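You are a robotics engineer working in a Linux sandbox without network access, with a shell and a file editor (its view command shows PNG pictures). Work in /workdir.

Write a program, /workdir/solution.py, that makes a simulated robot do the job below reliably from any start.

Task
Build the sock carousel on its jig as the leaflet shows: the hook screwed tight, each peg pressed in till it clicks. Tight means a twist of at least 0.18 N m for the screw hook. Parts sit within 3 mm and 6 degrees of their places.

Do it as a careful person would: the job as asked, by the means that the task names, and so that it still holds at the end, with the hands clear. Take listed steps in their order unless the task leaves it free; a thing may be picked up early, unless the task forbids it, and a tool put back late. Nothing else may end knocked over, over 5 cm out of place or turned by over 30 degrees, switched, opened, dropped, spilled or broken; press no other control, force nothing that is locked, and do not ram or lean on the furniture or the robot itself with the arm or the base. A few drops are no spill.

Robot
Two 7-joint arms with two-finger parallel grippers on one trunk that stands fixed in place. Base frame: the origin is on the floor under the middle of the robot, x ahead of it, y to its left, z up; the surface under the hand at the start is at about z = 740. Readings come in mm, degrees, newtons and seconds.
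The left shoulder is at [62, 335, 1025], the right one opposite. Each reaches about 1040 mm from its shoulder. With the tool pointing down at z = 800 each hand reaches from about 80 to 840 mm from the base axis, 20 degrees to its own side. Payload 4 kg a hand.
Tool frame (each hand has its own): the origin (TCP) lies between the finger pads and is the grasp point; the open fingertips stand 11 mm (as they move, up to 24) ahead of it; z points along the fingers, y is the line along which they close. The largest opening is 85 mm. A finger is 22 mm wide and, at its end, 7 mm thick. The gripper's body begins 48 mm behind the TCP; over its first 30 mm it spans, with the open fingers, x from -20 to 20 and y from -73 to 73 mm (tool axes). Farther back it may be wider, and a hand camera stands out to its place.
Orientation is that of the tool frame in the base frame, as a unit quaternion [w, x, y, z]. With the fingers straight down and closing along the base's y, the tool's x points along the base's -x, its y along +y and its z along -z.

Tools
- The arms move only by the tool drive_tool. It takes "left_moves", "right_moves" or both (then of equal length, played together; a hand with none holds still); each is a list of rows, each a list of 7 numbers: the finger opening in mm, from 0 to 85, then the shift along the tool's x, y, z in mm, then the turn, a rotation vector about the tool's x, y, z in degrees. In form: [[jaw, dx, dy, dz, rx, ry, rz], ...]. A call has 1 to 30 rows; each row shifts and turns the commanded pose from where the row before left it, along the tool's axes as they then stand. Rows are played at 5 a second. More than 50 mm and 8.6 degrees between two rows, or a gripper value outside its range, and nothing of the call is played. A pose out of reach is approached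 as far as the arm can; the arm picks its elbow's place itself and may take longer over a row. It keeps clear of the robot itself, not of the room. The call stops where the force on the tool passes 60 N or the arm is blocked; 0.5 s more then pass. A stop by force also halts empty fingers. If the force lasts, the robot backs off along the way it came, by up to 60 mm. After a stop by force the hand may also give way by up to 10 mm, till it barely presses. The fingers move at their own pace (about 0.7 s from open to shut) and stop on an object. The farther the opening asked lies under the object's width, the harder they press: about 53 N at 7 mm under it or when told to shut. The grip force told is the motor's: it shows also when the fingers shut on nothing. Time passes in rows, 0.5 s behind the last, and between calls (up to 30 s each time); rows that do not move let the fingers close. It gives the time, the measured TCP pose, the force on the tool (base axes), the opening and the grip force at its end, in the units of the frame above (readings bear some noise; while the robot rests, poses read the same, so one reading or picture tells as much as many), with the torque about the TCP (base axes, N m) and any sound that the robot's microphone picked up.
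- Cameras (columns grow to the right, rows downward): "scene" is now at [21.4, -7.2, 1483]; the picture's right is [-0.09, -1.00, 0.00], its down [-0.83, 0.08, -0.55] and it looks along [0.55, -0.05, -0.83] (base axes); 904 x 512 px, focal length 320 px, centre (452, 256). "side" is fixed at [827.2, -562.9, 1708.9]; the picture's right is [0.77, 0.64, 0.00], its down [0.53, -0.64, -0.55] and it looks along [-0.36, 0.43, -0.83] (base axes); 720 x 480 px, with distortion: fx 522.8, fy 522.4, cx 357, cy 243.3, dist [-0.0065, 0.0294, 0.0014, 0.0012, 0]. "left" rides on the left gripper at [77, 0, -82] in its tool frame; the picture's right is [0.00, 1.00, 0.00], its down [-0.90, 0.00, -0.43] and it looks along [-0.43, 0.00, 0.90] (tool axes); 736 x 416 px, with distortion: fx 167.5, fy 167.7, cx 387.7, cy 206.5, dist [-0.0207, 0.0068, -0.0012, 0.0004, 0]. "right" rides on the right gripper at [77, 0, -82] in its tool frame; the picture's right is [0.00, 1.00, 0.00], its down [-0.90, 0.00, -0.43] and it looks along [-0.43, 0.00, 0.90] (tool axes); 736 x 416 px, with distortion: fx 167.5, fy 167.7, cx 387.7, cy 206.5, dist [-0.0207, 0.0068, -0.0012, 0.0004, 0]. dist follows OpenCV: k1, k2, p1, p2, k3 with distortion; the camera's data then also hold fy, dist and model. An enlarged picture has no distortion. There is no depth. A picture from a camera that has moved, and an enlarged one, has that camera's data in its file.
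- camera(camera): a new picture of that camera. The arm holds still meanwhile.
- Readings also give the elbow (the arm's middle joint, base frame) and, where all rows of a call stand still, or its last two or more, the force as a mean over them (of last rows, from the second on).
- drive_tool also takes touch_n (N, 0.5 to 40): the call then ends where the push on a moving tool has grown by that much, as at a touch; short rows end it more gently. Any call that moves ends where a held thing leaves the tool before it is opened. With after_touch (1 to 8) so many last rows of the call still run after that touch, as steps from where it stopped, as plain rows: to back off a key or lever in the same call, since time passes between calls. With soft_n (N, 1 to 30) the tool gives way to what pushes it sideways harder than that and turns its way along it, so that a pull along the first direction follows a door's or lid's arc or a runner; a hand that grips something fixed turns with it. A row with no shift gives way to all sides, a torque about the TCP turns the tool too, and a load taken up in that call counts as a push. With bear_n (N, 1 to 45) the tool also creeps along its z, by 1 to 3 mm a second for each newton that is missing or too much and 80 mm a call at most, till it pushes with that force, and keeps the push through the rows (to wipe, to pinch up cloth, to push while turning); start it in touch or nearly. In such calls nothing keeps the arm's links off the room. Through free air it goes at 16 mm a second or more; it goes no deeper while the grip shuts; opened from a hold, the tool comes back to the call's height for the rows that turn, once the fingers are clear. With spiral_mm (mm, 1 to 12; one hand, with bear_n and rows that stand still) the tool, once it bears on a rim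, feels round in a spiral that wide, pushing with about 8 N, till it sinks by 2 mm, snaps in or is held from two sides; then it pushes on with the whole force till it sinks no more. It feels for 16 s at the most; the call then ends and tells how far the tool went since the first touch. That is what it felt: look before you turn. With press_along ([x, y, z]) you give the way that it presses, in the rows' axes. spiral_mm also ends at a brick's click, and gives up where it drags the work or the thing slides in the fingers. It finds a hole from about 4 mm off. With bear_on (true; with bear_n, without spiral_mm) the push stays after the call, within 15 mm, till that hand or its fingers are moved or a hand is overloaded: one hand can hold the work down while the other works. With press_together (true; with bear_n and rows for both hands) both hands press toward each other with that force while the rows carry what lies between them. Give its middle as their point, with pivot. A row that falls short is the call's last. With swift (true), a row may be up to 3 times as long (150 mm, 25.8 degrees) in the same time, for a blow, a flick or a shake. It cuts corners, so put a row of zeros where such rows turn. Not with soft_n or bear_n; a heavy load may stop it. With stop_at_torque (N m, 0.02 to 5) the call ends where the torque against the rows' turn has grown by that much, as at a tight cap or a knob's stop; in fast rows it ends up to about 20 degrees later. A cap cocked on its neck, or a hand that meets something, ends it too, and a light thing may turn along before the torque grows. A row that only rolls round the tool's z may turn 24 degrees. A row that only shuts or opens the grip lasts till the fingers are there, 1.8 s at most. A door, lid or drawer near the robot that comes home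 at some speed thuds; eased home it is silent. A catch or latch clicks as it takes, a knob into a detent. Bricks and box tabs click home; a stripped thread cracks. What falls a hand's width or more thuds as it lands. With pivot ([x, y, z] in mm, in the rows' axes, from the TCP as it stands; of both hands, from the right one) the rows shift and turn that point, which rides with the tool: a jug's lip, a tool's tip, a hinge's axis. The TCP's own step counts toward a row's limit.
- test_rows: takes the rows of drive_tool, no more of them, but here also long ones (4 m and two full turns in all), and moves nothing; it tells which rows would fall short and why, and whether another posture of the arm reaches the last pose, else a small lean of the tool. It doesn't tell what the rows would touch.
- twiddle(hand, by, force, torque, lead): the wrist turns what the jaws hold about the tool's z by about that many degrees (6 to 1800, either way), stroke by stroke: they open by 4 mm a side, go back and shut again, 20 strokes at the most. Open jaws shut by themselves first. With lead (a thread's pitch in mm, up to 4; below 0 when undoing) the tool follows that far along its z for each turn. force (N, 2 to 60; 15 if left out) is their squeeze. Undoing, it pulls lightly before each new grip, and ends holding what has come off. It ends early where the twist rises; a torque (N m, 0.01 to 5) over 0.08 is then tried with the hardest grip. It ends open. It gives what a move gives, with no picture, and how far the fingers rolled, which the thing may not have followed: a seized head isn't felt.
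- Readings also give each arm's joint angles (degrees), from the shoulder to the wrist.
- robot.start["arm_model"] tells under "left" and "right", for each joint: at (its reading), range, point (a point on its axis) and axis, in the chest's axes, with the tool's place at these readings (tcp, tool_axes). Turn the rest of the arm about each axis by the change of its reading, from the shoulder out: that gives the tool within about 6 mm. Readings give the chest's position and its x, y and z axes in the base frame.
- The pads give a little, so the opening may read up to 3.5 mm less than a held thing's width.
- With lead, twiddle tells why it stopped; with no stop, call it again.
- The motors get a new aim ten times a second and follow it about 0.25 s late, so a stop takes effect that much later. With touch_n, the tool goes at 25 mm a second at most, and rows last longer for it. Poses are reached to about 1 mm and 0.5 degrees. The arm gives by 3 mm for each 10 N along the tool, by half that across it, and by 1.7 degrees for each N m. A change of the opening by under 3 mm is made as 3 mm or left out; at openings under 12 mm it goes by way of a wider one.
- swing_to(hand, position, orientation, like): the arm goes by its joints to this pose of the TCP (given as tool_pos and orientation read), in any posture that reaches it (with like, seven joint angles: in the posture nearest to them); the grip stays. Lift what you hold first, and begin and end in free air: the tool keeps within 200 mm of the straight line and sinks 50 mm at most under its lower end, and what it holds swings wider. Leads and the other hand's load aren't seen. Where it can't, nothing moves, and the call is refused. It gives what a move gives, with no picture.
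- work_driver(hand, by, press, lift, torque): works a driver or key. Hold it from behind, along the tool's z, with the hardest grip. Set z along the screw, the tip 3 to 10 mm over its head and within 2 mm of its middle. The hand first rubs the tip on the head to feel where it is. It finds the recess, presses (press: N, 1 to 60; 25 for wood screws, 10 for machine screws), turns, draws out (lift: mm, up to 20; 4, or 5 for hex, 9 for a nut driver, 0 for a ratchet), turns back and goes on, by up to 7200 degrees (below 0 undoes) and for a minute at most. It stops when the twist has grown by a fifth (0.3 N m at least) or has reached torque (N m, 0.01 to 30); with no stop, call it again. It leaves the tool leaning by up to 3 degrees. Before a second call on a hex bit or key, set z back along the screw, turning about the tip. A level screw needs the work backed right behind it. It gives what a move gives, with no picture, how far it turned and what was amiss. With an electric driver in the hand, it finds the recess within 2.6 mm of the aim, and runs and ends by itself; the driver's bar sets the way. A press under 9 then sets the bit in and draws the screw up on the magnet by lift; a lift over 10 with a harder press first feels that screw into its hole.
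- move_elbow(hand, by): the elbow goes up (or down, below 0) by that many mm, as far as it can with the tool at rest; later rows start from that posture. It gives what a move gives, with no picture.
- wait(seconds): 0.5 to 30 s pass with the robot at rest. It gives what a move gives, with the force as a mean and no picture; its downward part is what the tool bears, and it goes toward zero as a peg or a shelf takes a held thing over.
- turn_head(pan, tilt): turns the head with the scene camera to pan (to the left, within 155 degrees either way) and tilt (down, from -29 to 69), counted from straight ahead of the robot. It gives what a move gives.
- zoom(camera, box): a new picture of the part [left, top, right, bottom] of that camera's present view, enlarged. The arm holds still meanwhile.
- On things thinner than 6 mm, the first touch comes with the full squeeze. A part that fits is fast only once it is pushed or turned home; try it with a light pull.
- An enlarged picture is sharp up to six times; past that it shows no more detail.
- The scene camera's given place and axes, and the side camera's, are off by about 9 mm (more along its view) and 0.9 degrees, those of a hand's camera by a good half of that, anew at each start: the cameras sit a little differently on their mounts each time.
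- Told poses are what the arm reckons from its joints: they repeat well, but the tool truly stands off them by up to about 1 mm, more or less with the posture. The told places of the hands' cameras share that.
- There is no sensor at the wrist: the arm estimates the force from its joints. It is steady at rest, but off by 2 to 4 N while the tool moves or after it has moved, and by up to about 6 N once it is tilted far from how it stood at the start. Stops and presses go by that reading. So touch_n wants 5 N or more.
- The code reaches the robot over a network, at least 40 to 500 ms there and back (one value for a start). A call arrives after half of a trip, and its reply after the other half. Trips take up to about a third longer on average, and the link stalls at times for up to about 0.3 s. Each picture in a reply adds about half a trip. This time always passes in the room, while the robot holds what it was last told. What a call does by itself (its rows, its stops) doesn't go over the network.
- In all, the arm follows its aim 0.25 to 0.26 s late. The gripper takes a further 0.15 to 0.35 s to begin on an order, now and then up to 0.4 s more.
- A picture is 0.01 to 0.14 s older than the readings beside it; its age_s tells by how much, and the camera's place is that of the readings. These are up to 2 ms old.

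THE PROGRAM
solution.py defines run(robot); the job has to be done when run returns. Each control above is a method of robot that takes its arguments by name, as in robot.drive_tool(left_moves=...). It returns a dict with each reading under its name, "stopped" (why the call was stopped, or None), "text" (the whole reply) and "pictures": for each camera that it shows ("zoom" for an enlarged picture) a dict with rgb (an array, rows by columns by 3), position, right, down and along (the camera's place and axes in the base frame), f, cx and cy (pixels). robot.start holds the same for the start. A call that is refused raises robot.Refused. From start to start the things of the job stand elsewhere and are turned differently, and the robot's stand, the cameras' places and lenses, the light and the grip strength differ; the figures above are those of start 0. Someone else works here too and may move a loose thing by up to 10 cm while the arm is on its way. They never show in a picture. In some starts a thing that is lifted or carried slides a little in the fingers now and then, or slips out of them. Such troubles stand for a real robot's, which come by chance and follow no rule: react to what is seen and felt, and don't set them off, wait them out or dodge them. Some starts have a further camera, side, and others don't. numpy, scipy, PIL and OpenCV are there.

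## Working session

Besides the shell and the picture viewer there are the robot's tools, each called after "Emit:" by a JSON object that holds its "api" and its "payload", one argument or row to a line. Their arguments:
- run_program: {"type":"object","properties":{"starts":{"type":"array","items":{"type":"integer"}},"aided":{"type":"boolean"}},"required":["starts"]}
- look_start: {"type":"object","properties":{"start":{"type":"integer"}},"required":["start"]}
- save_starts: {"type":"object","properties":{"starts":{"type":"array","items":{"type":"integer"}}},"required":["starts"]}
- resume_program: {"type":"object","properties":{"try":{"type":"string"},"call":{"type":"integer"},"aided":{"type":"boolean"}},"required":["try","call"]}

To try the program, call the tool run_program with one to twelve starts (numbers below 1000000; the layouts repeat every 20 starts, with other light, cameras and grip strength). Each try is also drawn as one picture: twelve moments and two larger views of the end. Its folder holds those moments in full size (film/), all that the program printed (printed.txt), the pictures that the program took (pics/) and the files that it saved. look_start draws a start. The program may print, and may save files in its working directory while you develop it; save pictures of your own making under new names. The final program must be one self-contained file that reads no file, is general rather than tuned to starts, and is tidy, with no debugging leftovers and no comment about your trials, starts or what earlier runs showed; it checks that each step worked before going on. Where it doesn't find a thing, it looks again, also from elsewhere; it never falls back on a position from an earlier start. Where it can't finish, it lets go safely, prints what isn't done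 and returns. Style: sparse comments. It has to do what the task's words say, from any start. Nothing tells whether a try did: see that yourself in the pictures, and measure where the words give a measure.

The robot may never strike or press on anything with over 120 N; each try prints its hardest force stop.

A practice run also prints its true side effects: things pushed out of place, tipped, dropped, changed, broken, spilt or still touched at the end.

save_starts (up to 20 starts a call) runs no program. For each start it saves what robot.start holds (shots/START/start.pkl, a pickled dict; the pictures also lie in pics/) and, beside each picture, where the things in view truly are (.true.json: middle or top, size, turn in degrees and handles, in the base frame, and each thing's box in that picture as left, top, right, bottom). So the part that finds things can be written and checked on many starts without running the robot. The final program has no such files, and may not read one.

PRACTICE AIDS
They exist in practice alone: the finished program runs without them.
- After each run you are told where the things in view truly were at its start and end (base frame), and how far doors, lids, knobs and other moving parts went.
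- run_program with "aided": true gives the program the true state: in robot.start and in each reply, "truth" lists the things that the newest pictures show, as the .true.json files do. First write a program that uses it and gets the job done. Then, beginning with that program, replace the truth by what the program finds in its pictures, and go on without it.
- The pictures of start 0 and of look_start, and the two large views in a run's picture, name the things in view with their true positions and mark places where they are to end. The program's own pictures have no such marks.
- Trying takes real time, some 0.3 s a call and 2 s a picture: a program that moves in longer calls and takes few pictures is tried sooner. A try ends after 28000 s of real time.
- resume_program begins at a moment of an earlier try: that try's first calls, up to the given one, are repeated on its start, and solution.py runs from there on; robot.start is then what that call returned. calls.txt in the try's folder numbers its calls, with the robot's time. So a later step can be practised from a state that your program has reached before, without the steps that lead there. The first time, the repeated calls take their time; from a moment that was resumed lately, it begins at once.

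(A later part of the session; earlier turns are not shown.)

```bash
cd /workdir && cat src/h_job.py
```

```text
# ---------------------------------------------------------------- the job

TIGHT = 0.55    # N m as read, which leaves room for the reading's error
THREAD = 9.5    # the hook stands less than this too high once the stud is in its nut
PATIENCE = 14   # attempts at one step


class GiveUp(Exception):
    """The job can't be finished."""


def sits(views, kind, goal, expected=False):
    """Whether the pictures show a part in its seat. One that is expected may be partly hidden."""
    score, T = match([view.keyed(kind.colour) for view in views], kind.shape, goal, (2, 2, 3, 2, 2, 4), (6, *FINE))
    return within(kind, T, goal) and (score > 0.3 if expected else score > SURE and coloured(views, kind, T))


def within(kind, T, goal):
    heights = (apply(T, kind.shape.cloud) - apply(goal, kind.shape.cloud))[:, 2]
    return np.abs(heights).max() < kind.slack and np.linalg.norm((T - goal)[:2, 3]) < 5


class Bench:
    """What stands on the table, and moves among it."""

    def __init__(self, robot):
        self.robot = robot
        self.hands = [Hand(robot, "left"), Hand(robot, "right")]
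        self.jig = self.rest = self.leaflet = None
        self.seats = carousel()
        self.loose = []
        self.doubted = []       # spots where a part wasn't what it had seemed from above

    def other(self, hand):
        return self.hands[hand is self.hands[0]]

    def holder(self):
        return next((hand for hand in self.hands if hand.part), None)

    def room(self, hand, without=None, colour=None):
        """All that stands on the table but one part or seat, or only what has the colour."""
        jig = self.jig if hand.jig is None else hand.jig
        things = [(JIG, jig, "wood"), (REST, self.rest, "wood"), (LEAFLET, self.leaflet, "white")]
        things += [(part.kind.shape, part.pose, part.kind.colour) for part in self.loose if part is not without]
        things += [(seat.kind.shape, jig @ seat.place, seat.kind.colour)
                   for seat in self.seats if seat.filled and seat is not without]
        s = Shape()
        for shape, T, own in things:
            if T is not None and colour in (None, own):
                s.add(shape, T, False)
        return s

    def masked(self, views, without=None):
        return [view.behind(self.room(view.hand, without)) for view in views]

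    def travel(self, hand, goal, *onward, alone=True):
        """Goes to the goal; False, with no move, where that or the poses after it can't be reached."""
        other = self.other(hand)
        if alone:
            self.park(other)
        poses = route(hand, goal, self.room(hand).add(gripper_shape(other.gap), other.pose).add(other.load, other.pose))
        if poses is None or not hand.can([*poses, *onward]):
            return False
        if not hand.go(*poses):
            raise Mishap(f"the {hand.side} hand was stopped on its way")
        hand.aim = hand.pose
        return True

    def approach(self, stance, alone=True):
        if not self.travel(stance.hand, stance.above, stance.tool, alone=alone):
            stance.hand.failed.append(stance.tool)
            raise Blocked(f"the {stance.hand.side} hand can't get there that way")

    def park(self, hand):
        """Takes the hand out of the way, and its arm back into the usual posture."""
        goal = downward(430, 480 * hand.sign, 1020, 180 + 30 * hand.sign)
        if apart(hand.pose, goal)[0] > 30 and not self.travel(hand, goal, alone=False):
            hand.go(hand.within_reach(shift(z=max(1060 - hand.aim[2, 3], 0)) @ hand.aim), step=20)
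        elif np.abs(np.subtract(hand.read("joint angles"), PARKED))[:6].max() < 100:
            return
        hand.swing(goal, PARKED)

    def overhead(self, stations):
        """Pictures straight down from high over the table."""
        views = []
        for hand in self.hands:
            for x, y in stations:
                poses = [downward(x, y * hand.sign, 1080, yaw) for yaw in (90, -90)]
                if self.travel(hand, min(poses, key=lambda T: apart(T, hand.pose)[1] + 20 * hand.strain(T))):
                    views.append(hand.zoom((hand.lens["cx"], 0), 0.6))
        return views

    def circle(self, hand, middle, points):
        """Pictures of the points from all round."""
        room, views = self.room(hand), []
        outward = np.degrees(np.arctan2(*(middle - hand.shoulder)[1::-1]))
        sense = np.sign(hand.posture(hand.pose)[2]) or 1
        for roll, lean in zip(np.linspace(140, -140, 7) * sense, (18, -15, 15, -20, 0, 20, -15)):
            for distance, share in product((250, 320), (1, 0.5, 0, -0.5)):
                T = turn(z=outward + 180 + roll) @ turn(y=lean * share) @ FLIP @ CAMERA
                T = hand.within_reach(shift(*middle - T[:3, 3]) @ T @ shift(z=-distance) @ inv(CAMERA))
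                if spare(room, [T], 85, hand.load.cloud) > 20 and hand.posture(T)[1] < 112 and self.travel(hand, T):
                    views.append(hand.look(points, 15))
                    break
        if len(views) < 3:
            raise Mishap(f"the {hand.side} hand finds too few places to look from")
        return views

    def viewer(self, spot):
        return min(self.hands, key=lambda hand: np.linalg.norm(spot - hand.shoulder) + 250 * bool(hand.part))

    def calibrate(self, hand):
        """Finds how the hand's camera truly sits, from pictures of the jig."""
        views = self.circle(hand, apply(self.jig, (0, 0, 50)), apply(self.jig, JIG.cloud))
        views = [view.behind(REST.moved(self.rest)) for view in views]

        def stage(v):
            hand.mount, hand.jig = shift(z=depth) @ nudge(v[:6]), self.jig @ nudge(v[6:])
            return [(view, JIG, hand.jig) for view in views]

        spread = (5, 5, 7, 0.6, 0.6, 0.6, 12, 12, 3, 0.2, 0.2, 3)
        for depth in (0, 12, -12):
            if solve(stage, spread, (24, 20, 16, 14, 12, 10, 8, 6, 4, 3, 2, 1.5, 1, 0.7, 0.7))[1] > 0.4:
                return
        hand.mount, hand.jig = np.eye(4), None
        raise Mishap(f"the {hand.side} camera doesn't show the jig clearly")

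    def survey(self):
        """Finds all that is on the table, looking from more places while something is missing."""
        views, reviewed, self.loose = [], False, []
        for stations in (((480, 80), (480, 380)), ((620, 250), (420, 210)), ((640, 430), (420, 470))):
            views += self.overhead(stations)
            if self.find_stands(views):
                if any(hand.jig is None for hand in self.hands):
                    for hand in self.hands[::-1]:
                        if hand.jig is None:
                            self.calibrate(hand)
                    self.find_stands(views)
                elif not reviewed:
                    views += self.review()
                reviewed = True
                self.find_parts(views)
                self.hunt(views)
                if not self.missing():
                    return
        if not reviewed:
            raise Mishap("the jig, the peg rest or the leaflet isn't seen")

    def find_stands(self, views):
        survey, seen = Survey(views), self.hands[0].jig
        jig = survey.jig() if seen is None else seen
        if jig is None:
            return False
        self.jig = shift(*jig[:2, 3], TABLE) @ turn(z=45 + wrap(heading(jig) - 45, 90))
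        survey.known = self.built()
        rest, leaflet = survey.rest(), survey.leaflet()
        self.rest = self.rest if rest is None else rest
        self.leaflet = self.leaflet if leaflet is None else leaflet
        return self.rest is not None and self.leaflet is not None

    def built(self):
        s = JIG.moved(self.jig)
        for seat in self.seats:
            if seat.filled:
                s.add(seat.kind.shape, self.jig @ seat.place, False)
        return s

    def missing(self):
        """The kinds of the parts that are still needed and haven't been found."""
        wanted = [seat.kind for seat in self.seats if not seat.filled]
        for part in self.loose + [hand.part for hand in self.hands if hand.part]:
            if part.kind in wanted:
                wanted.remove(part.kind)
        return wanted

    def find_parts(self, views):
        """Finds the parts that stand in the rest or lie on the table in a usual way."""
        def trusted(parts):
            return [part for part in parts if all(np.linalg.norm(part.middle - spot) > 25 for spot in self.doubted)]

        survey = Survey(views)
        survey.known = self.built()
        self.loose = trusted(survey.pegs(self.rest))
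        survey.known.add(REST, self.rest).add(LEAFLET, self.leaflet)
        self.loose += trusted(survey.lying(self.missing()))

    def hunt(self, views):
        """Looks from all round at whatever has the colour of a missing part."""
        for kind in dict.fromkeys(self.missing()):
            spots = traces(self.masked(views), kind.colour, self.room(self.hands[0], colour=kind.colour))
            for spot in spots[:self.missing().count(kind) + 2]:
                if kind in self.missing():
                    self.study(kind, spot)

    def study(self, kind, spot):
        hand = self.viewer(spot)
        reach = np.ptp(kind.shape.cloud, axis=0).max() / 2 + 10
        views = self.masked(self.circle(hand, spot, spot + reach * np.vstack([np.eye(3), -np.eye(3)])))
        score, T = stray_pose(views, kind, spot, self.room(hand, colour=kind.colour))
        if score > SURE and coloured(views, kind, T):
            if kind.shape is COVER and tilt(T) > 90:
                T = T @ shift(z=10) @ turn(x=180)
            seat = next((seat for seat in self.open_seats()
                         if seat.kind is kind and within(kind, T, hand.jig @ seat.place)), None)
            if seat:
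                seat.fill(True)
            else:
                self.loose.append(Part(kind, T, stray=True))

    def open_seats(self):
        """The seats that the present step may have filled, and those whose parts nothing holds down yet."""
        now = next(seat.kind for seat in self.seats if not seat.done)
        last = next((seat.kind for seat in self.seats[::-1] if seat.filled), None)
        return [seat for seat in self.seats if (seat.kind is now and not seat.done and now.shape is not HOOK)
                or (seat.kind is last and last.shape in (HUB, ARM))]

    def review(self):
        """Sees which of the open seats hold their parts, and returns the pictures."""
        middle = apply(self.jig, (0, 0, 95))
        hand = self.viewer(middle)
        views = self.circle(hand, middle, [apply(self.jig @ turn(z=a), (150, 0, 95)) for a in range(0, 360, 90)])
        for seat in self.open_seats():
            seat.fill(sits(self.masked(views, seat), seat.kind, hand.jig @ seat.place, seat.filled))
        return views


class Carrier(Bench):
    """Picks parts up, passes them from hand to hand and sets them down."""

    def seat_stances(self, hand, seat, grips):
        goals = [hand.jig @ seat.place @ turn(z=a) for a in seat.kind.turns]
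        return stances(hand, goals, grips, self.room(hand), seat.kind.entry + 14)

    def takes(self, part, more=Shape()):
        grips, rooms = part.grips(), {hand: self.room(hand, part).add(more) for hand in self.hands}
        return [take for hand, room in rooms.items() if not covered(part, room)
                for take in stances(hand, [part.pose], grips, room)]

    def gives(self, seat):
        return [give for hand in self.hands for give in self.seat_stances(hand, seat, seat.kind.grips)]

    def best_pass(self, kind, giver, hold, gives):
        """The other hand's grip, the openings and the part's pose for passing it on, and the cost."""
        taker, room = self.other(giver), self.room(giver)
        by_grip = {}
        for give in sorted(gives, key=lambda give: give.strain):
            if give.hand is taker:
                by_grip.setdefault(give.grip, []).append(give)
        usable = ((grip, jaws) for grip, options in by_grip.items()
                  if (jaws := passing_jaws(hold, grip)) and easiest(options))
        best, least = None, np.inf
        for grip, jaws in islice(usable, 8):
            pose, cost = meeting(kind.shape, giver, hold, taker, grip, room, max(self.jig[0, 3] - 60, 400))
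            if cost + grip.cost < least:
                best, least = (grip, jaws, pose), cost + grip.cost
        return best, least

    def plan_pick(self, seat, parts):
        """The part to pick up for the seat and the stance for it, leaving suitable parts for its like."""
        parts = parts or [part for part in self.loose if part.kind is seat.kind]
        seats = [seat] + [s for s in self.seats if s.kind is seat.kind and not s.filled and s is not seat]
        takes, gives = [self.takes(part) for part in parts], [self.gives(s) for s in seats[:len(parts)]]
        costs = [[min(direct(mine, ends)[1], 12) for mine in takes] for ends in gives]
        first = linear_sum_assignment(costs)[1][0] if parts else None
        for k in sorted(range(len(parts)), key=lambda k: (not parts[k].stray, k != first)):
            take = direct(takes[k], gives[0])[0] or self.indirect(seat.kind, takes[k], gives[0])
            if take:
                return parts[k], take
        raise Mishap(f"no {seat.kind.name} is seen where a hand can get at it")

    def indirect(self, kind, takes, gives):
        """The best pick for passing the part to the other hand, or else for setting it down elsewhere."""
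        free = (take for take in sorted(takes, key=lambda take: take.strain) if take.squeeze < np.inf)
        return cheapest((take.strain + take.squeeze + 0.25,
                         lambda t=take: min(self.best_pass(kind, t.hand, t.grip, gives)[1] / 4, 5), take)
                        for take in islice(free, 20))[0]

    def sight(self, hand, part, lies):
        """Looks closely at a loose part and corrects its pose; returns by how much."""
        kind, before = part.kind, part.pose
        views = self.masked([hand.look(apply(part.pose, kind.shape.cloud), 14).keyed(kind.colour)], part)
        if part.lie:
            ground = part.pose @ inv(part.lie.pose)
            ground[2, 3] = hand.jig[2, 3]
            score, lie, ground = best_lie(views, lies, ground, (8, 6, *FINE))
            pose = ground @ lie.pose
        else:
            lie, spot = None, shift(*part.middle)
            shape = kind.shape.moved(inv(spot) @ before)
            score, T = max((match(views, shape, spot @ shift(x, y), (10, 10, 1.5, 0, 0, 10), (8, 6, *FINE))
                            for x, y in ((0, 0), *product((4, -4), (4, -4)))), key=lambda entry: entry[0])
            pose = T @ inv(spot) @ before
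        if score < SURE or not coloured(views, kind, pose):
            raise Mishap(f"the {kind.name} isn't where it was", part.middle)
        part.pose, part.lie = pose, lie
        return max(apart(before, pose))

    def grasp(self, plan):
        """Grips the part that plan() names, planning anew if it lies otherwise than thought."""
< truncated lines 300-432 >
... self.check_held(giver)
        pose = giver.pose @ inv(giver.bias) @ inv(giver.hold.pose)
        view = taker.look(apply(pose, part.kind.shape.cloud)).behind(gripper_shape(giver.gap).moved(giver.pose))
        pose, share = fit([view.keyed(part.kind.colour)], part.kind.shape, pose, (3, 3, 3, 2, 2, 2), (8, 6, *FINE))
        tool = pose @ grip.pose @ taker.bias
        if share < 0.35:
            taker.failed.append(tool)
            raise Blocked(f"the {taker.side} camera doesn't show the {part.kind.name} clearly")
        near = taker.go(tool @ shift(z=10 - BACK)) and taker.go(tool, step=6, touch_n=8)
        if near:
            taker.grip(0)
        if not near or abs(taker.gap - grip.width) > 4:
            taker.release(jaw)
            taker.failed.append(tool)
            raise Mishap(f"the {taker.side} hand can't take the {part.kind.name}")
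        taker.part, taker.hold, taker.misses = part, Grip(grip.pose, grip.width), 0
        giver.release(opening)
        giver.go(giver.aim @ shift(z=-BACK), step=12)
        self.park(giver)
        self.check_held(taker)
        return True


class Builder(Carrier):
    """Builds the parts in."""

    def locate(self, seat, stance):
        """The part's pose in the seat, corrected by a look at what carries it."""
        hand, goal, base = stance.hand, stance.pose, seat.base
        shape, T = (base.kind.shape, hand.jig @ base.place) if base else (JIG, hand.jig)
        views = [hand.look(apply(T, shape.cloud))]
        if base:
            views = self.masked(views, base)
        if len(views[0].visible(shape, T)[0]) < 40:
            return goal
        found, share = fit(views, shape, T, (2, 2, 0, 0, 0, 0 if shape is COVER else 3))
        if share < 0.4:
            hand.failed.append(stance.tool)
            raise Mishap(f"the place for the {seat.kind.name} doesn't look as it should")
        if seat.kind.shape is ARM:
            pin = apply(goal, (-66, 0, 0))
            return shift(*apply(found @ inv(T), pin) - pin) @ goal
        return found @ inv(T) @ goal

    def insert(self, hand, seat, stance):
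        """Lowers the held part into the seat, trying a little to each side where it catches."""
        kind = seat.kind
        self.approach(stance)
        play, limit = (1.6, THREAD + 3 * hand.misses) if kind.shape is HOOK else (0.8, kind.slack)
        for dx, dy in play * np.array([(0, 0), (0, 0), (0, 1), (0, -1), (1, 0), (-1, 0)]):
            self.check_held(hand)
            goal = self.locate(seat, stance)
            tool = goal @ shift(dx, dy) @ hand.hold.pose @ hand.bias
            hand.go(shift(z=stance.hover) @ tool @ inv(hand.pose) @ hand.aim, step=10)
            hand.settle(shift(z=kind.entry + 2) @ tool)
            hand.go(shift(z=-kind.entry - (3 if kind.shape is PEG else 5)) @ hand.aim,
                    step=max(1.5, kind.entry / 27), touch_n=7)
            height = (hand.pose - tool)[2, 3]
            if height < limit:
                return goal
            hand.rise(stance.hover - height, 6)
            hand.aim = hand.pose
        hand.misses += 1
        hand.failed.append(stance.tool)
        raise Mishap(f"the {kind.name} doesn't go in")

    def inspect(self, hand, seat, goal):
        if not sits(self.masked([hand.look(apply(goal, seat.kind.shape.cloud))], seat), seat.kind, goal):
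            raise Mishap(f"the {seat.kind.name} doesn't seem to sit in its place")

    def fill(self, seat, parts=None):
        hand = self.holder() or self.fetch(partial(self.plan_pick, seat, parts))
        options = self.seat_stances(hand, seat, [hand.hold])
        if seat.kind.shape is HOOK:     # the first stroke needs the wrist's whole range
            options = [stance for stance in options if 115 < hand.posture(stance.tool)[2] < 150]
        stance = easiest(options)
        if hand.misses >= MISSES or (stance is None and not self.pass_on(hand, seat)):
            self.set_down(hand)
        elif stance:
            clicks = hand.clicks
            goal = self.insert(hand, seat, stance)
            if seat.kind.shape is HOOK:
                return self.screw(hand, seat, True)
            hand.release(stance.jaw)
            hand.rise(45)
            self.inspect(hand, seat, goal)
            seat.fill(True)
            seat.done |= hand.clicks > clicks

    def fit_hook(self, seat):
        """Puts the hook on the stud and screws it down, or goes on where it already stands there."""
        for part in self.loose:
            T = inv(self.jig @ seat.place) @ part.pose
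            if part.kind is seat.kind and np.hypot(*T[:2, 3]) < 5 and tilt(T) < 8 and abs(T[2, 3]) < 12:
                part.pose = self.jig @ seat.place @ shift(*T[:3, 3]) @ turn(z=heading(T))
                hand = self.grasp(lambda: (part, easiest(t for t in self.takes(part) if t.grip in RING_GRIPS)))
                return self.screw(hand, seat, T[2, 3] > 6)
        self.fill(seat)

    def twist(self, hand, angle, drop=0.0, **options):
        """Rolls the tool about its axis; clockwise from above is positive."""
        start, n = hand.aim, int(np.ceil(abs(angle) / (12 if options else 22.5)))
        return hand.go(*[start @ shift(z=drop * k / n) @ turn(z=angle * k / n) for k in range(1, n + 1)],
                       spin=24, **options)

    def regrip(self, hand, low):
        """Takes the hook's ring anew, by half turns, with the wrist's roll just above `low`."""
        part, back = hand.part, (hand.posture(hand.aim)[2] - low) // 180 * 180
        if back:
            hand.release(62)
            self.twist(hand, back)
            hand.grip(0)
            hand.part, hand.hold.pose = part, hand.hold.pose @ turn(z=back)
            hand.check_hold()

    def tighten(self, hand):
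        """Tightens the snug hook with the hub in the middle of its play on the key.

        Turning back drags the hub to one end of the play; a push keeps it in the middle afterward.
        """
        def must(moved):
            if not moved:
                raise Mishap("the hand was stopped while it turned the hook")

        self.regrip(hand, -115)
        must(self.twist(hand, -78) and self.twist(hand, 3.8))
        hand.pause()
        slack = hand.read("torque")[2]
        must(hand.go(hand.aim @ shift(z=9), step=3) and self.twist(hand, 40))
        for _ in range(18):
            must(self.twist(hand, 4))
            hand.pause()
            if hand.read("torque")[2] - slack > TIGHT:
                return True
        hand.rise(9)
        return False

    def screw(self, hand, seat, fresh):
        """Screws the hook, which the hand holds on the stud, down till it is tight."""
        try:
            if fresh:
                hand.go(hand.aim @ shift(z=4.5), step=1.5)
                self.twist(hand, hand.posture(hand.aim)[2] + 95, 3)
            for _ in range(18):
                self.regrip(hand, -20)
                free = self.twist(hand, hand.posture(hand.aim)[2] + 95, 0.7, stop_at_torque=0.3)
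                if not free and self.tighten(hand):
                    break
            else:
                raise Mishap("the hook doesn't get tight")
            yaw = heading(inv(hand.jig) @ hand.pose @ inv(hand.hold.pose))
        finally:
            hand.release(40)
            hand.rise(70)
        seat.place = shift(z=seat.place[2, 3]) @ turn(z=yaw)
        self.inspect(hand, seat, hand.jig @ seat.place)
        seat.fill(True)

    def press(self, seats):
        """Presses pegs home with shut fingertips. Of two, each hand holds the carousel down for the other."""
        options = [[stance for hand in self.hands
                    for stance in stances(hand, [hand.jig @ seat.place], THUMBS, self.room(hand, seat), 25)]
                   for seat in seats]
        chosen, _ = cheapest((sum(s.strain for s in group), partial(crowding, group), group)
                             for group in product(*options) if len({s.hand for s in group}) == len(group))
        if chosen is None:
            raise Mishap(f"a {seats[0].kind.name} can't be reached to press it")
        hands, tops = [stance.hand for stance in chosen], {}
        for seat, stance, hand in zip(seats, chosen, hands):
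            hand.jaw = 0.0
            self.approach(stance, alone=not tops)
            tops[hand] = self.locate(seat, stance) @ stance.grip.pose @ hand.bias
        for hand in hands:
            hand.go(shift(z=5) @ tops[hand] @ inv(hand.pose) @ hand.aim, step=6)
            hand.pause()
        unloaded = {hand: hand.force for hand in hands}
        pressing = [hand for hand, seat in zip(hands, seats) if not seat.done]
        due, full = self.clicks + len(pressing), set()
        self.together(hands, -10)
        for hand in pressing * 2:       # a click may come from the other hand's peg
            if self.clicks < due and hand not in full and self.push(hand, unloaded[hand], tops[hand]):
                full.add(hand)
        for seat in seats:
            seat.done |= self.clicks >= due or (seat.forced and len(full) == len(pressing))
            seat.forced |= len(full) == len(pressing)
        self.together(hands, 40)
        if not all(seat.done for seat in seats):
            for stance in chosen:
                stance.hand.failed.append(stance.tool)
            raise Mishap(f"a {seats[0].kind.name} didn't click")

    @property
    def clicks(self):
        return sum(hand.clicks for hand in self.hands)

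    def push(self, hand, unloaded, top):
        """Pushes a peg till a click. True where, with none, it bore more than any catch needs."""
        start, clicks, force = hand.aim, hand.clicks, np.zeros(3)
        while hand.clicks == clicks and force[2] < 49 and (start - hand.aim)[2, 3] < 45:
            if not hand.go(shift(*np.clip(force[:2] / 5, -1, 1), -3 if force[2] < 40 else -1.5) @ hand.aim):
                break
            hand.pause()
            force = hand.force - unloaded
        on_top = abs((hand.pose - top)[2, 3]) < 7
        hand.go(start, step=5)
        return on_top and force[2] > 45 and hand.clicks == clicks

    def together(self, hands, height):
        """Moves the hands up or down at once."""
        moves = {}
        for hand in hands:
            moves[f"{hand.side}_moves"], aims = hand.rows([shift(z=height * k / 6) @ hand.aim for k in range(1, 7)])
            hand.aim = aims[-1]
        reply = self.robot.drive_tool(**moves)
        hands[0].clicks += clicks_in(reply)
        for hand in hands:
            hand.reply = reply
        if reply["stopped"]:
            raise Mishap("the hands were stopped at the pegs")

    def advance(self):
        """Takes the next step of the leaflet, the seats farthest from the pegs' hand first."""
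        kind = next(seat.kind for seat in self.seats if not seat.done)
        shoulder = self.hands[int(self.rest[1, 3] < self.jig[1, 3])].shoulder
        todo = sorted((seat for seat in self.seats if seat.kind is kind and not seat.done),
                      key=lambda seat: -np.linalg.norm((self.jig @ seat.place)[:3, 3] - shoulder))
        empty, holder = [seat for seat in todo if not seat.filled], self.holder()
        if holder and (holder.part.kind is not kind or not empty):
            self.set_down(holder)
        elif kind.shape is HOOK:
            self.fit_hook(todo[0])
        elif kind.shape is not PEG:
            self.fill(todo[0])
        elif holder or not todo[0].filled:
            self.fill_slot(todo, empty)
        elif kind is KINDS["red"]:
            self.press(todo[:1])
        else:
            pegs = [seat for seat in self.seats if seat.kind.shape is PEG and seat.done]
            self.press([todo[0], min(pegs, key=lambda seat: seat.place[:2, 3] @ todo[0].place[:2, 3])])

    def fill_slot(self, todo, empty):
        """A peg for a slot that is hard to serve goes by way of a near one, where the other hand takes it."""
        def cost(parts, seat):
            return direct([take for part in parts for take in self.takes(part)], self.gives(seat))[1]

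        holder = self.holder()
        if holder:
            served = (seat for seat in empty if easiest(self.seat_stances(holder, seat, [holder.hold])))
            return self.fill(next(served, empty[0]))
        far, pegs = empty[0], [part for part in self.loose if part.kind is empty[0].kind]
        straight = cost(pegs, far)
        for near in todo[:todo.index(far):-1] if straight > 3 else ():
            part = Part(near.kind, self.jig @ near.place)
            was, near.filled = near.filled, False
            if cost([part], far) < straight - 1:
                if was:
                    self.loose.append(part)
                    return self.fill(far, [part])
                if cost(pegs, near) < 3:
                    return self.fill(near)
            near.filled = was
        return self.fill(far)

    def withdraw(self):
        """Takes both hands out of the way, wherever they were stopped."""
        for hand in sorted(self.hands, key=lambda hand: bool(hand.part)):
            hand.pause()
            hand.aim = hand.pose
            hand.check_hold()
            if hand.pose[2, 3] < 1000:
                away = shift(z=40) @ hand.aim if hand.part else hand.aim @ shift(z=-BACK)
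                hand.go(hand.within_reach(away), step=5, touch_n=12)
        for hand in sorted(self.hands, key=lambda hand: bool(hand.part)):
            self.park(hand)
            if not hand.part and hand.gap < 80:
                hand.grip(85)

    def build(self):
        astray, lost, best, attempts = True, True, 0, 0
        while not all(seat.done for seat in self.seats):
            progress = sum(seat.filled + seat.done for seat in self.seats)
            if progress > best:
                best, attempts, self.doubted = progress, 0, []
                for hand in self.hands:
                    hand.failed = []
            attempts += 1
            if attempts > PATIENCE:
                raise GiveUp("one step failed again and again")
            try:
                if astray:
                    self.withdraw()
                if lost:
                    self.survey()
                    if not self.holder():
                        self.make_way()
                astray = lost = False
                self.advance()
            except (Mishap, self.robot.Refused) as mishap:
                print(f"Trying again: {mishap}.")
                astray, lost = True, lost or not isinstance(mishap, Blocked)
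                if getattr(mishap, "spot", None) is not None:
                    self.doubted.append(mishap.spot)

    def finish(self):
        """Sets down what is still held and takes the hands away."""
        for _ in range(4):
            try:
                self.withdraw()
                if not self.holder():
                    return
                self.set_down(self.holder())
            except (Mishap, GiveUp, self.robot.Refused) as mishap:
                print(f"Clearing up: {mishap}.")
```

```bash
cd /workdir && sed -n 295,436p src/h_job.py
```

```text
        part.pose, part.lie = pose, lie
        return max(apart(before, pose))

    def grasp(self, plan):
        """Grips the part that plan() names, planning anew if it lies otherwise than thought."""
        for _ in range(4):
            part, take = plan()
            if take is None:
                break
            hand, grip = take.hand, take.grip
            hand.jaw = take.jaw
            self.approach(take)
            if self.sight(hand, part, part.kind.lies) > 8:
                continue
            tool = part.pose @ grip.pose @ hand.bias
            hand.go(shift(z=HOVER - 8) @ tool)
            hand.go(tool, step=8, touch_n=8)
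            if (hand.pose - tool)[2, 3] > 3:
                hand.failed.append(tool)
                raise Mishap(f"the fingers met something on the way to the {part.kind.name}", part.middle)
            if self.sight(hand, part, [part.lie]) > 6:
                raise Mishap(f"the {part.kind.name} has moved")
            hand.grip(0)
            if abs(hand.gap - grip.width) > 4:
                hand.release(take.jaw)
                hand.failed.append(tool)
                raise Mishap(f"the fingers didn't shut squarely on the {part.kind.name}", part.middle)
            self.loose.remove(part)
            hand.part, hand.hold, hand.misses = part, Grip(grip.pose, grip.width), 0
            return hand
        raise Mishap(f"the {part.kind.name} can't be gripped", part.middle)

    def fetch(self, plan):
        hand = self.grasp(plan)
        kind = hand.part.kind
        if not hand.rise(max(HOVER, kind.entry + 25)):
            hand.release(min(hand.gap + 14, 85))
            raise Mishap(f"the {kind.name} didn't come up")
        self.check_held(hand)
        return hand

    def check_held(self, hand):
        """Measures how the part sits in the fingers."""
        held, spread = hand.load, (1.5, 0.7, 4, 1, 4, 2)
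        view = hand.look(apply(hand.pose, held.cloud), 14).keyed(hand.part.kind.colour)
        view.mask = gripper_shape(hand.gap, False).moved(view.tool)
        T, share = fit([view], held, view.tool, spread)
        if share < 0.68:
            slides = product((0, -5, 5), (0,), (0, 5, -5), (0,), (0, -10, 10), (0,))
            slid = max((fit([view], held, view.tool @ nudge(v), spread) for v in slides), key=lambda entry: entry[1])
            if slid[1] > max(share + 0.08, 0.6):
                T, share = slid
        if share > SURE:
            hand.hold.pose = hand.hold.pose @ inv(T) @ view.tool

    def set_down(self, hand):
        """Lays the held part on a free spot of the table, within reach of both hands if there is one."""
        part, room = hand.part, self.room(hand)
        spots = np.array([(self.jig[0, 3] + x, self.jig[1, 3] + y, TABLE + 8)
                          for x in range(-40, 160, 45) for y in range(-450, 451, 45)])
        needed = np.ptp(part.kind.shape.cloud, axis=0).max() / 2 + 35
        free = room.clearance(spots, needed + 40) - needed
        lowest = max(hand.load.cloud[:, 2].max(), finger_reach(hand.gap) + 2)
        ways = [(lie.pose, lie, 0) for lie in part.kind.lies if lie.yaws]
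        ways.append((downward(0, 0, lowest) @ inv(hand.hold.pose), None, 5))
        if part.stray:
            under = apply(part.pose, part.kind.shape.cloud)[:, 2].min()
            ways.append((shift(*-part.middle[:2], 1 - under) @ part.pose, None, 2))
        options = []
        for (x, y, _), width in zip(spots[free > 0], free[free > 0]):
            far = max(np.hypot(*(h.shoulder[:2] - (x, y))) for h in self.hands)
            for (pose, lie, more), yaw in product(ways, range(0, 360, 30)):
                for stance in stances(hand, [shift(x, y, hand.jig[2, 3]) @ turn(z=yaw) @ pose], [hand.hold], room):
                    cost = stance.strain + more + 4 * ramp(far, 600, 850) - width / 40
                    options.append((cost, lambda s=stance: s.squeeze, (stance, lie)))
        found, _ = cheapest(options)
        if found is None:
            raise GiveUp(f"there is no room to set the {part.kind.name} down")
        stance, part.lie = found
        self.approach(stance)
        hand.go(shift(z=-3) @ stance.tool @ hand.bias, step=4, touch_n=6)
        hand.release(stance.jaw)
        part.pose, part.stray = stance.pose, not part.lie
        self.loose.append(part)
        hand.rise(HOVER)
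        if not part.lie:
            raise Mishap(f"the {part.kind.name} may have tipped over")

    def extract(self, part, hand, grip):
        """Takes a part that is hemmed in out into the open."""
        tool, jaw = part.pose @ grip.pose, round(grip.width + 9)
        outside = tool @ shift(z=-SLANT)
        hand.failed.append(tool)
        hand.jaw = jaw
        if not self.travel(hand, outside, tool):
            raise Mishap(f"the {hand.side} hand can't get at the {part.kind.name} that way")
        hand.go(tool, step=5, touch_n=8)
        if apart(hand.pose, tool)[0] < 5:
            hand.grip(0)
        if not hand.go(outside, step=5, touch_n=12):
            hand.grip(jaw)
            hand.go(outside, step=5, touch_n=12)
        if hand.jaw or hand.gap < 4:
            raise Mishap(f"the {part.kind.name} didn't come out")
        self.loose.remove(part)
        hand.part, hand.hold, hand.misses = part, Grip(grip.pose, hand.gap), MISSES
        self.set_down(hand)

    def make_way(self):
        """Moves parts that are hemmed in, and those that the carousel's arms would hem in."""
        for part in self.loose:
            if (part.stray or part.lie) and not easiest(self.takes(part)):
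                if found := way_in(self.hands, part, self.room(self.hands[0], part)):
                    self.extract(part, *found)
                    raise Mishap(f"the {part.kind.name} may have shifted in the fingers")
                if part.lie:
                    raise Mishap(f"the {part.kind.name} seems to lie against something", part.middle)
        arms = Shape()
        for seat in self.seats:
            if seat.kind.shape is ARM and not seat.filled:
                arms.add(ARM, self.jig @ seat.place, False)
        for part in [part for part in self.loose if part.lie and arms.solids]:
            if not easiest(self.takes(part, arms)) and easiest(self.takes(part)):
                self.set_down(self.fetch(lambda: (part, easiest(self.takes(part)))))

    def pass_on(self, giver, seat):
        """Gives the part to the other hand, in a grip that suits the seat. False where there is none."""
        taker, part = self.other(giver), giver.part
        plan, _ = self.best_pass(part.kind, giver, giver.hold, self.seat_stances(taker, seat, seat.kind.grips))
        if plan is None:
            return False
        grip, (opening, jaw), pose = plan
        for hand, tool, back in ((giver, pose @ giver.hold.pose, 0), (taker, pose @ grip.pose, BACK)):
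            if not self.travel(hand, tool @ shift(z=-back), tool @ shift(z=back - BACK), alone=hand is giver):
                hand.failed.append(tool)
                raise Blocked(f"the hands can't meet to pass the {part.kind.name}")
            taker.jaw = jaw
        self.check_held(giver)
        pose = giver.pose @ inv(giver.bias) @ inv(giver.hold.pose)
        view = taker.look(apply(pose, part.kind.shape.cloud)).behind(gripper_shape(giver.gap).moved(giver.pose))
        pose, share = fit([view.keyed(part.kind.colour)], part.kind.shape, pose, (3, 3, 3, 2, 2, 2), (8, 6, *FINE))
        tool = pose @ grip.pose @ taker.bias
```

```bash
cd /workdir && cat src/e_hand.py
```

```text
# ---------------------------------------------------------------- the hands

WRIST, UPPER_ARM, FOREARM = 310.0, 421.0, 314.0
NEAR, FAR = 275.0, 722.0
PARKED = [-30, 15, -10, 95, 2, 71, -10]
MISSES = 2      # after so many failures to put a part in, it is set down and taken anew


class Mishap(Exception):
    """A step went wrong, perhaps at a spot; a new look and another attempt may mend it."""

    def __init__(self, text, spot=None):
        super().__init__(text)
        self.spot = spot


class Blocked(Mishap):
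    """A hand can't get somewhere, but nothing has changed."""


def clicks_in(reply):
    return str(reply.get("heard")).count("snap")


class Hand:
    def __init__(self, robot, side):
        self.robot, self.side = robot, side
        self.sign = 1 if side == "left" else -1
        self.shoulder = np.array([62.0, 335.0 * self.sign, 1025.0])
        self.lens = robot.start["pictures"][side]
        self.reply = robot.start
        self.aim = self.pose
        self.jaw = 85.0
        self.mount = np.eye(4)      # how the camera truly sits
        self.bias = np.eye(4)       # from the pose that the camera gives to the one that is read
        self.jig = None             # the jig as this hand sees it
        self.part = self.hold = None
        self.clicks = 0
        self.misses = 0             # how often the held part failed to go in
        self.failed = []            # tool poses at which something went wrong

    def read(self, name):
        return self.reply[f"{self.side}_{name}"]

    @property
    def pose(self):
        w, x, y, z = self.read("orientation")
        T = shift(*self.read("tool_pos"))
        T[:3, :3] = Rotation.from_quat([x, y, z, w]).as_matrix()
        return T

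    @property
    def gap(self):
        return round(self.read("finger_gap"))

    @property
    def force(self):
        return np.array(self.read("force"))

    def posture(self, T):
        """The wrist's distance from the shoulder, its bend and its roll, with the elbow up."""
        x, y, z = T[:3, :3].T
        way = T[:3, 3] - WRIST * z - self.shoulder
        reach, (c, s) = np.linalg.norm(way), way[:2] / np.hypot(*way[:2])
        pitch = np.arcsin(way[2] / reach) - np.arccos(np.clip(
            (reach ** 2 + FOREARM ** 2 - UPPER_ARM ** 2) / (2 * reach * FOREARM), -1, 1))
        bend = np.arccos(np.clip(z @ [c * np.cos(pitch), s * np.cos(pitch), np.sin(pitch)], -1, 1))
        ahead = np.array([c, s, -0.6])
        return reach, np.degrees(bend), np.degrees(np.arctan2(ahead @ y, ahead @ x))

    def strain(self, T):
        reach, bend, roll = self.posture(T)
        if not (NEAR < reach < FAR and bend < 112 and abs(roll) < 168):
            return np.inf
        return (2 * ramp(reach, 670, FAR) ** 2 + 2 * ramp(-reach, -350, -NEAR) + ramp(bend, 95, 112)
                + ramp(abs(roll), 110, 168))

    def doubt(self, T):
        return 2.5 * sum(distance < 25 and angle < 12 for distance, angle in (apart(T, U) for U in self.failed))

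    def within_reach(self, T):
        way = T[:3, 3] - WRIST * T[:3, 2] - self.shoulder
        reach = np.linalg.norm(way)
        if reach > FAR:
            return shift(*way[:2] * (np.sqrt(FAR ** 2 - way[2] ** 2) / np.hypot(*way[:2]) - 1)) @ T
        return shift(*way * max(NEAR / reach - 1, 0)) @ T

    def rows(self, poses, step=48.0, spin=8.4):
        """Rows through the poses and the aim after each; rounding is carried into the next row."""
        rows, aims, last = [], [self.aim], self.aim
        for goal in poses:
            way, swing = goal[:3, 3] - last[:3, 3], rotvec(inv(last) @ goal)
            n = int(max(1, np.ceil(np.linalg.norm(way) / step), np.ceil(np.linalg.norm(swing) / spin)))
            for part in np.arange(1, n + 1) / n:
                move = inv(aims[-1]) @ shift(*way * part) @ last @ turn(*swing * part)
                row = np.r_[move[:3, 3].round(1), rotvec(move).round(2)]
                rows.append([self.jaw, *row.tolist()])
                aims.append(aims[-1] @ nudge(row))
            last = goal
        return rows, aims

    def can(self, poses):
        rows, _ = self.rows(poses[::-(len(poses) // 28 + 1)][::-1], 1000, 170)
        return "would fall short" not in self.robot.test_rows(**{f"{self.side}_moves": rows})["text"]

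    def drive(self, rows, **options):
        self.reply = self.robot.drive_tool(**{f"{self.side}_moves": rows}, **options)
        self.clicks += clicks_in(self.reply)
        return self.reply

    def swing(self, T, joints):
        x, y, z, w = Rotation.from_matrix(T[:3, :3]).as_quat().tolist()
        self.reply = self.robot.swing_to(hand=self.side, position=T[:3, 3].tolist(), orientation=[w, x, y, z],
                                         like=joints)
        self.aim = self.pose

    def go(self, *poses, step=48.0, spin=8.4, **options):
        """Moves through the poses; False where it was stopped or fell short."""
        rows, aims = self.rows(poses, step, spin)
        for part in np.array_split(np.arange(len(rows)), -(-len(rows) // 30)):
            reply = self.drive([rows[k] for k in part], **options)
            first, self.aim = aims[part[0]], aims[part[-1] + 1]
            if reply["stopped"] or "out of reach" in reply["text"]:
                if "row's line" in str(reply["stopped"]) and len(poses) == 1:
                    way = unit(self.aim[:3, 3] - first[:3, 3])
                    self.aim = shift(*way * (way @ (self.pose - self.aim)[:3, 3])) @ self.aim
                else:
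                    self.aim = self.pose
                self.check_hold()
                return False
        self.check_hold()
        return True

    def rise(self, height, step=15.0):
        return self.go(shift(z=height) @ self.aim, step=step)

    def settle(self, T):
        """Comes to the pose more closely than a single move does."""
        self.go(T @ inv(self.pose) @ self.aim, step=4)
        for gain in (0.5, 1, 1, 1):
            miss = (T - self.pose)[:2, 3]
            if np.hypot(*miss) < 0.35:
                break
            aim = shift(*gain * miss) @ self.aim
            self.go(shift(0, 3, 4) @ aim, shift(z=2) @ aim, aim, step=1.7)

    def pause(self):
        self.drive([[self.jaw, 0, 0, 0, 0, 0, 0]] * 2)

    def grip(self, jaw):
        self.jaw = float(jaw)
        self.drive([[self.jaw, 0, 0, 0, 0, 0, 0]])

    def check_hold(self):
        if self.part and (self.gap < self.hold.width - 4 or "left the tool" in str(self.reply["stopped"])):
            name = self.part.kind.name
            self.grip(0)
            self.hold.width, self.misses = self.gap, MISSES
            if self.gap < 3:
                self.part = None
            raise Mishap(f"the {name} has slipped in or out of the {self.side} hand")

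    def release(self, jaw):
        self.part = None
        self.grip(jaw)

    @property
    def load(self):
        """The held part in the tool's frame."""
        return self.part.kind.shape.moved(inv(self.hold.pose)) if self.part else Shape()

    def look(self, points, border=8.0):
        """An enlarged picture that takes in the points, with a border in mm."""
        size = np.array(self.lens["rgb"].shape[1::-1])
        q = apply(inv(self.pose @ CAMERA @ self.mount), points)
        scale = self.lens["f"] / np.maximum(q[:, 2:], 20)
        pixels = scale * q[:, :2] + [self.lens["cx"], self.lens["cy"]]
        low, high = (pixels - scale * border).min(0), (pixels + scale * border).max(0)
        return self.zoom((low + high) / 2, ((high - low) / size).max())

    def zoom(self, middle, share):
        size = np.array(self.lens["rgb"].shape[1::-1])
        half = size / 2 * np.clip(share, 1 / 6, 0.9)
        middle = np.clip(middle, half, size - half)
        box = np.round(np.r_[middle - half, middle + half]).astype(int).tolist()
        view = View(self.robot.zoom(camera=self.side, box=box)["pictures"]["zoom"], self)
        view.mask.add(gripper_shape(self.gap, False), view.tool).add(self.load, view.tool, False)
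        self.bias = inv(view.tool) @ self.pose
        return view
```

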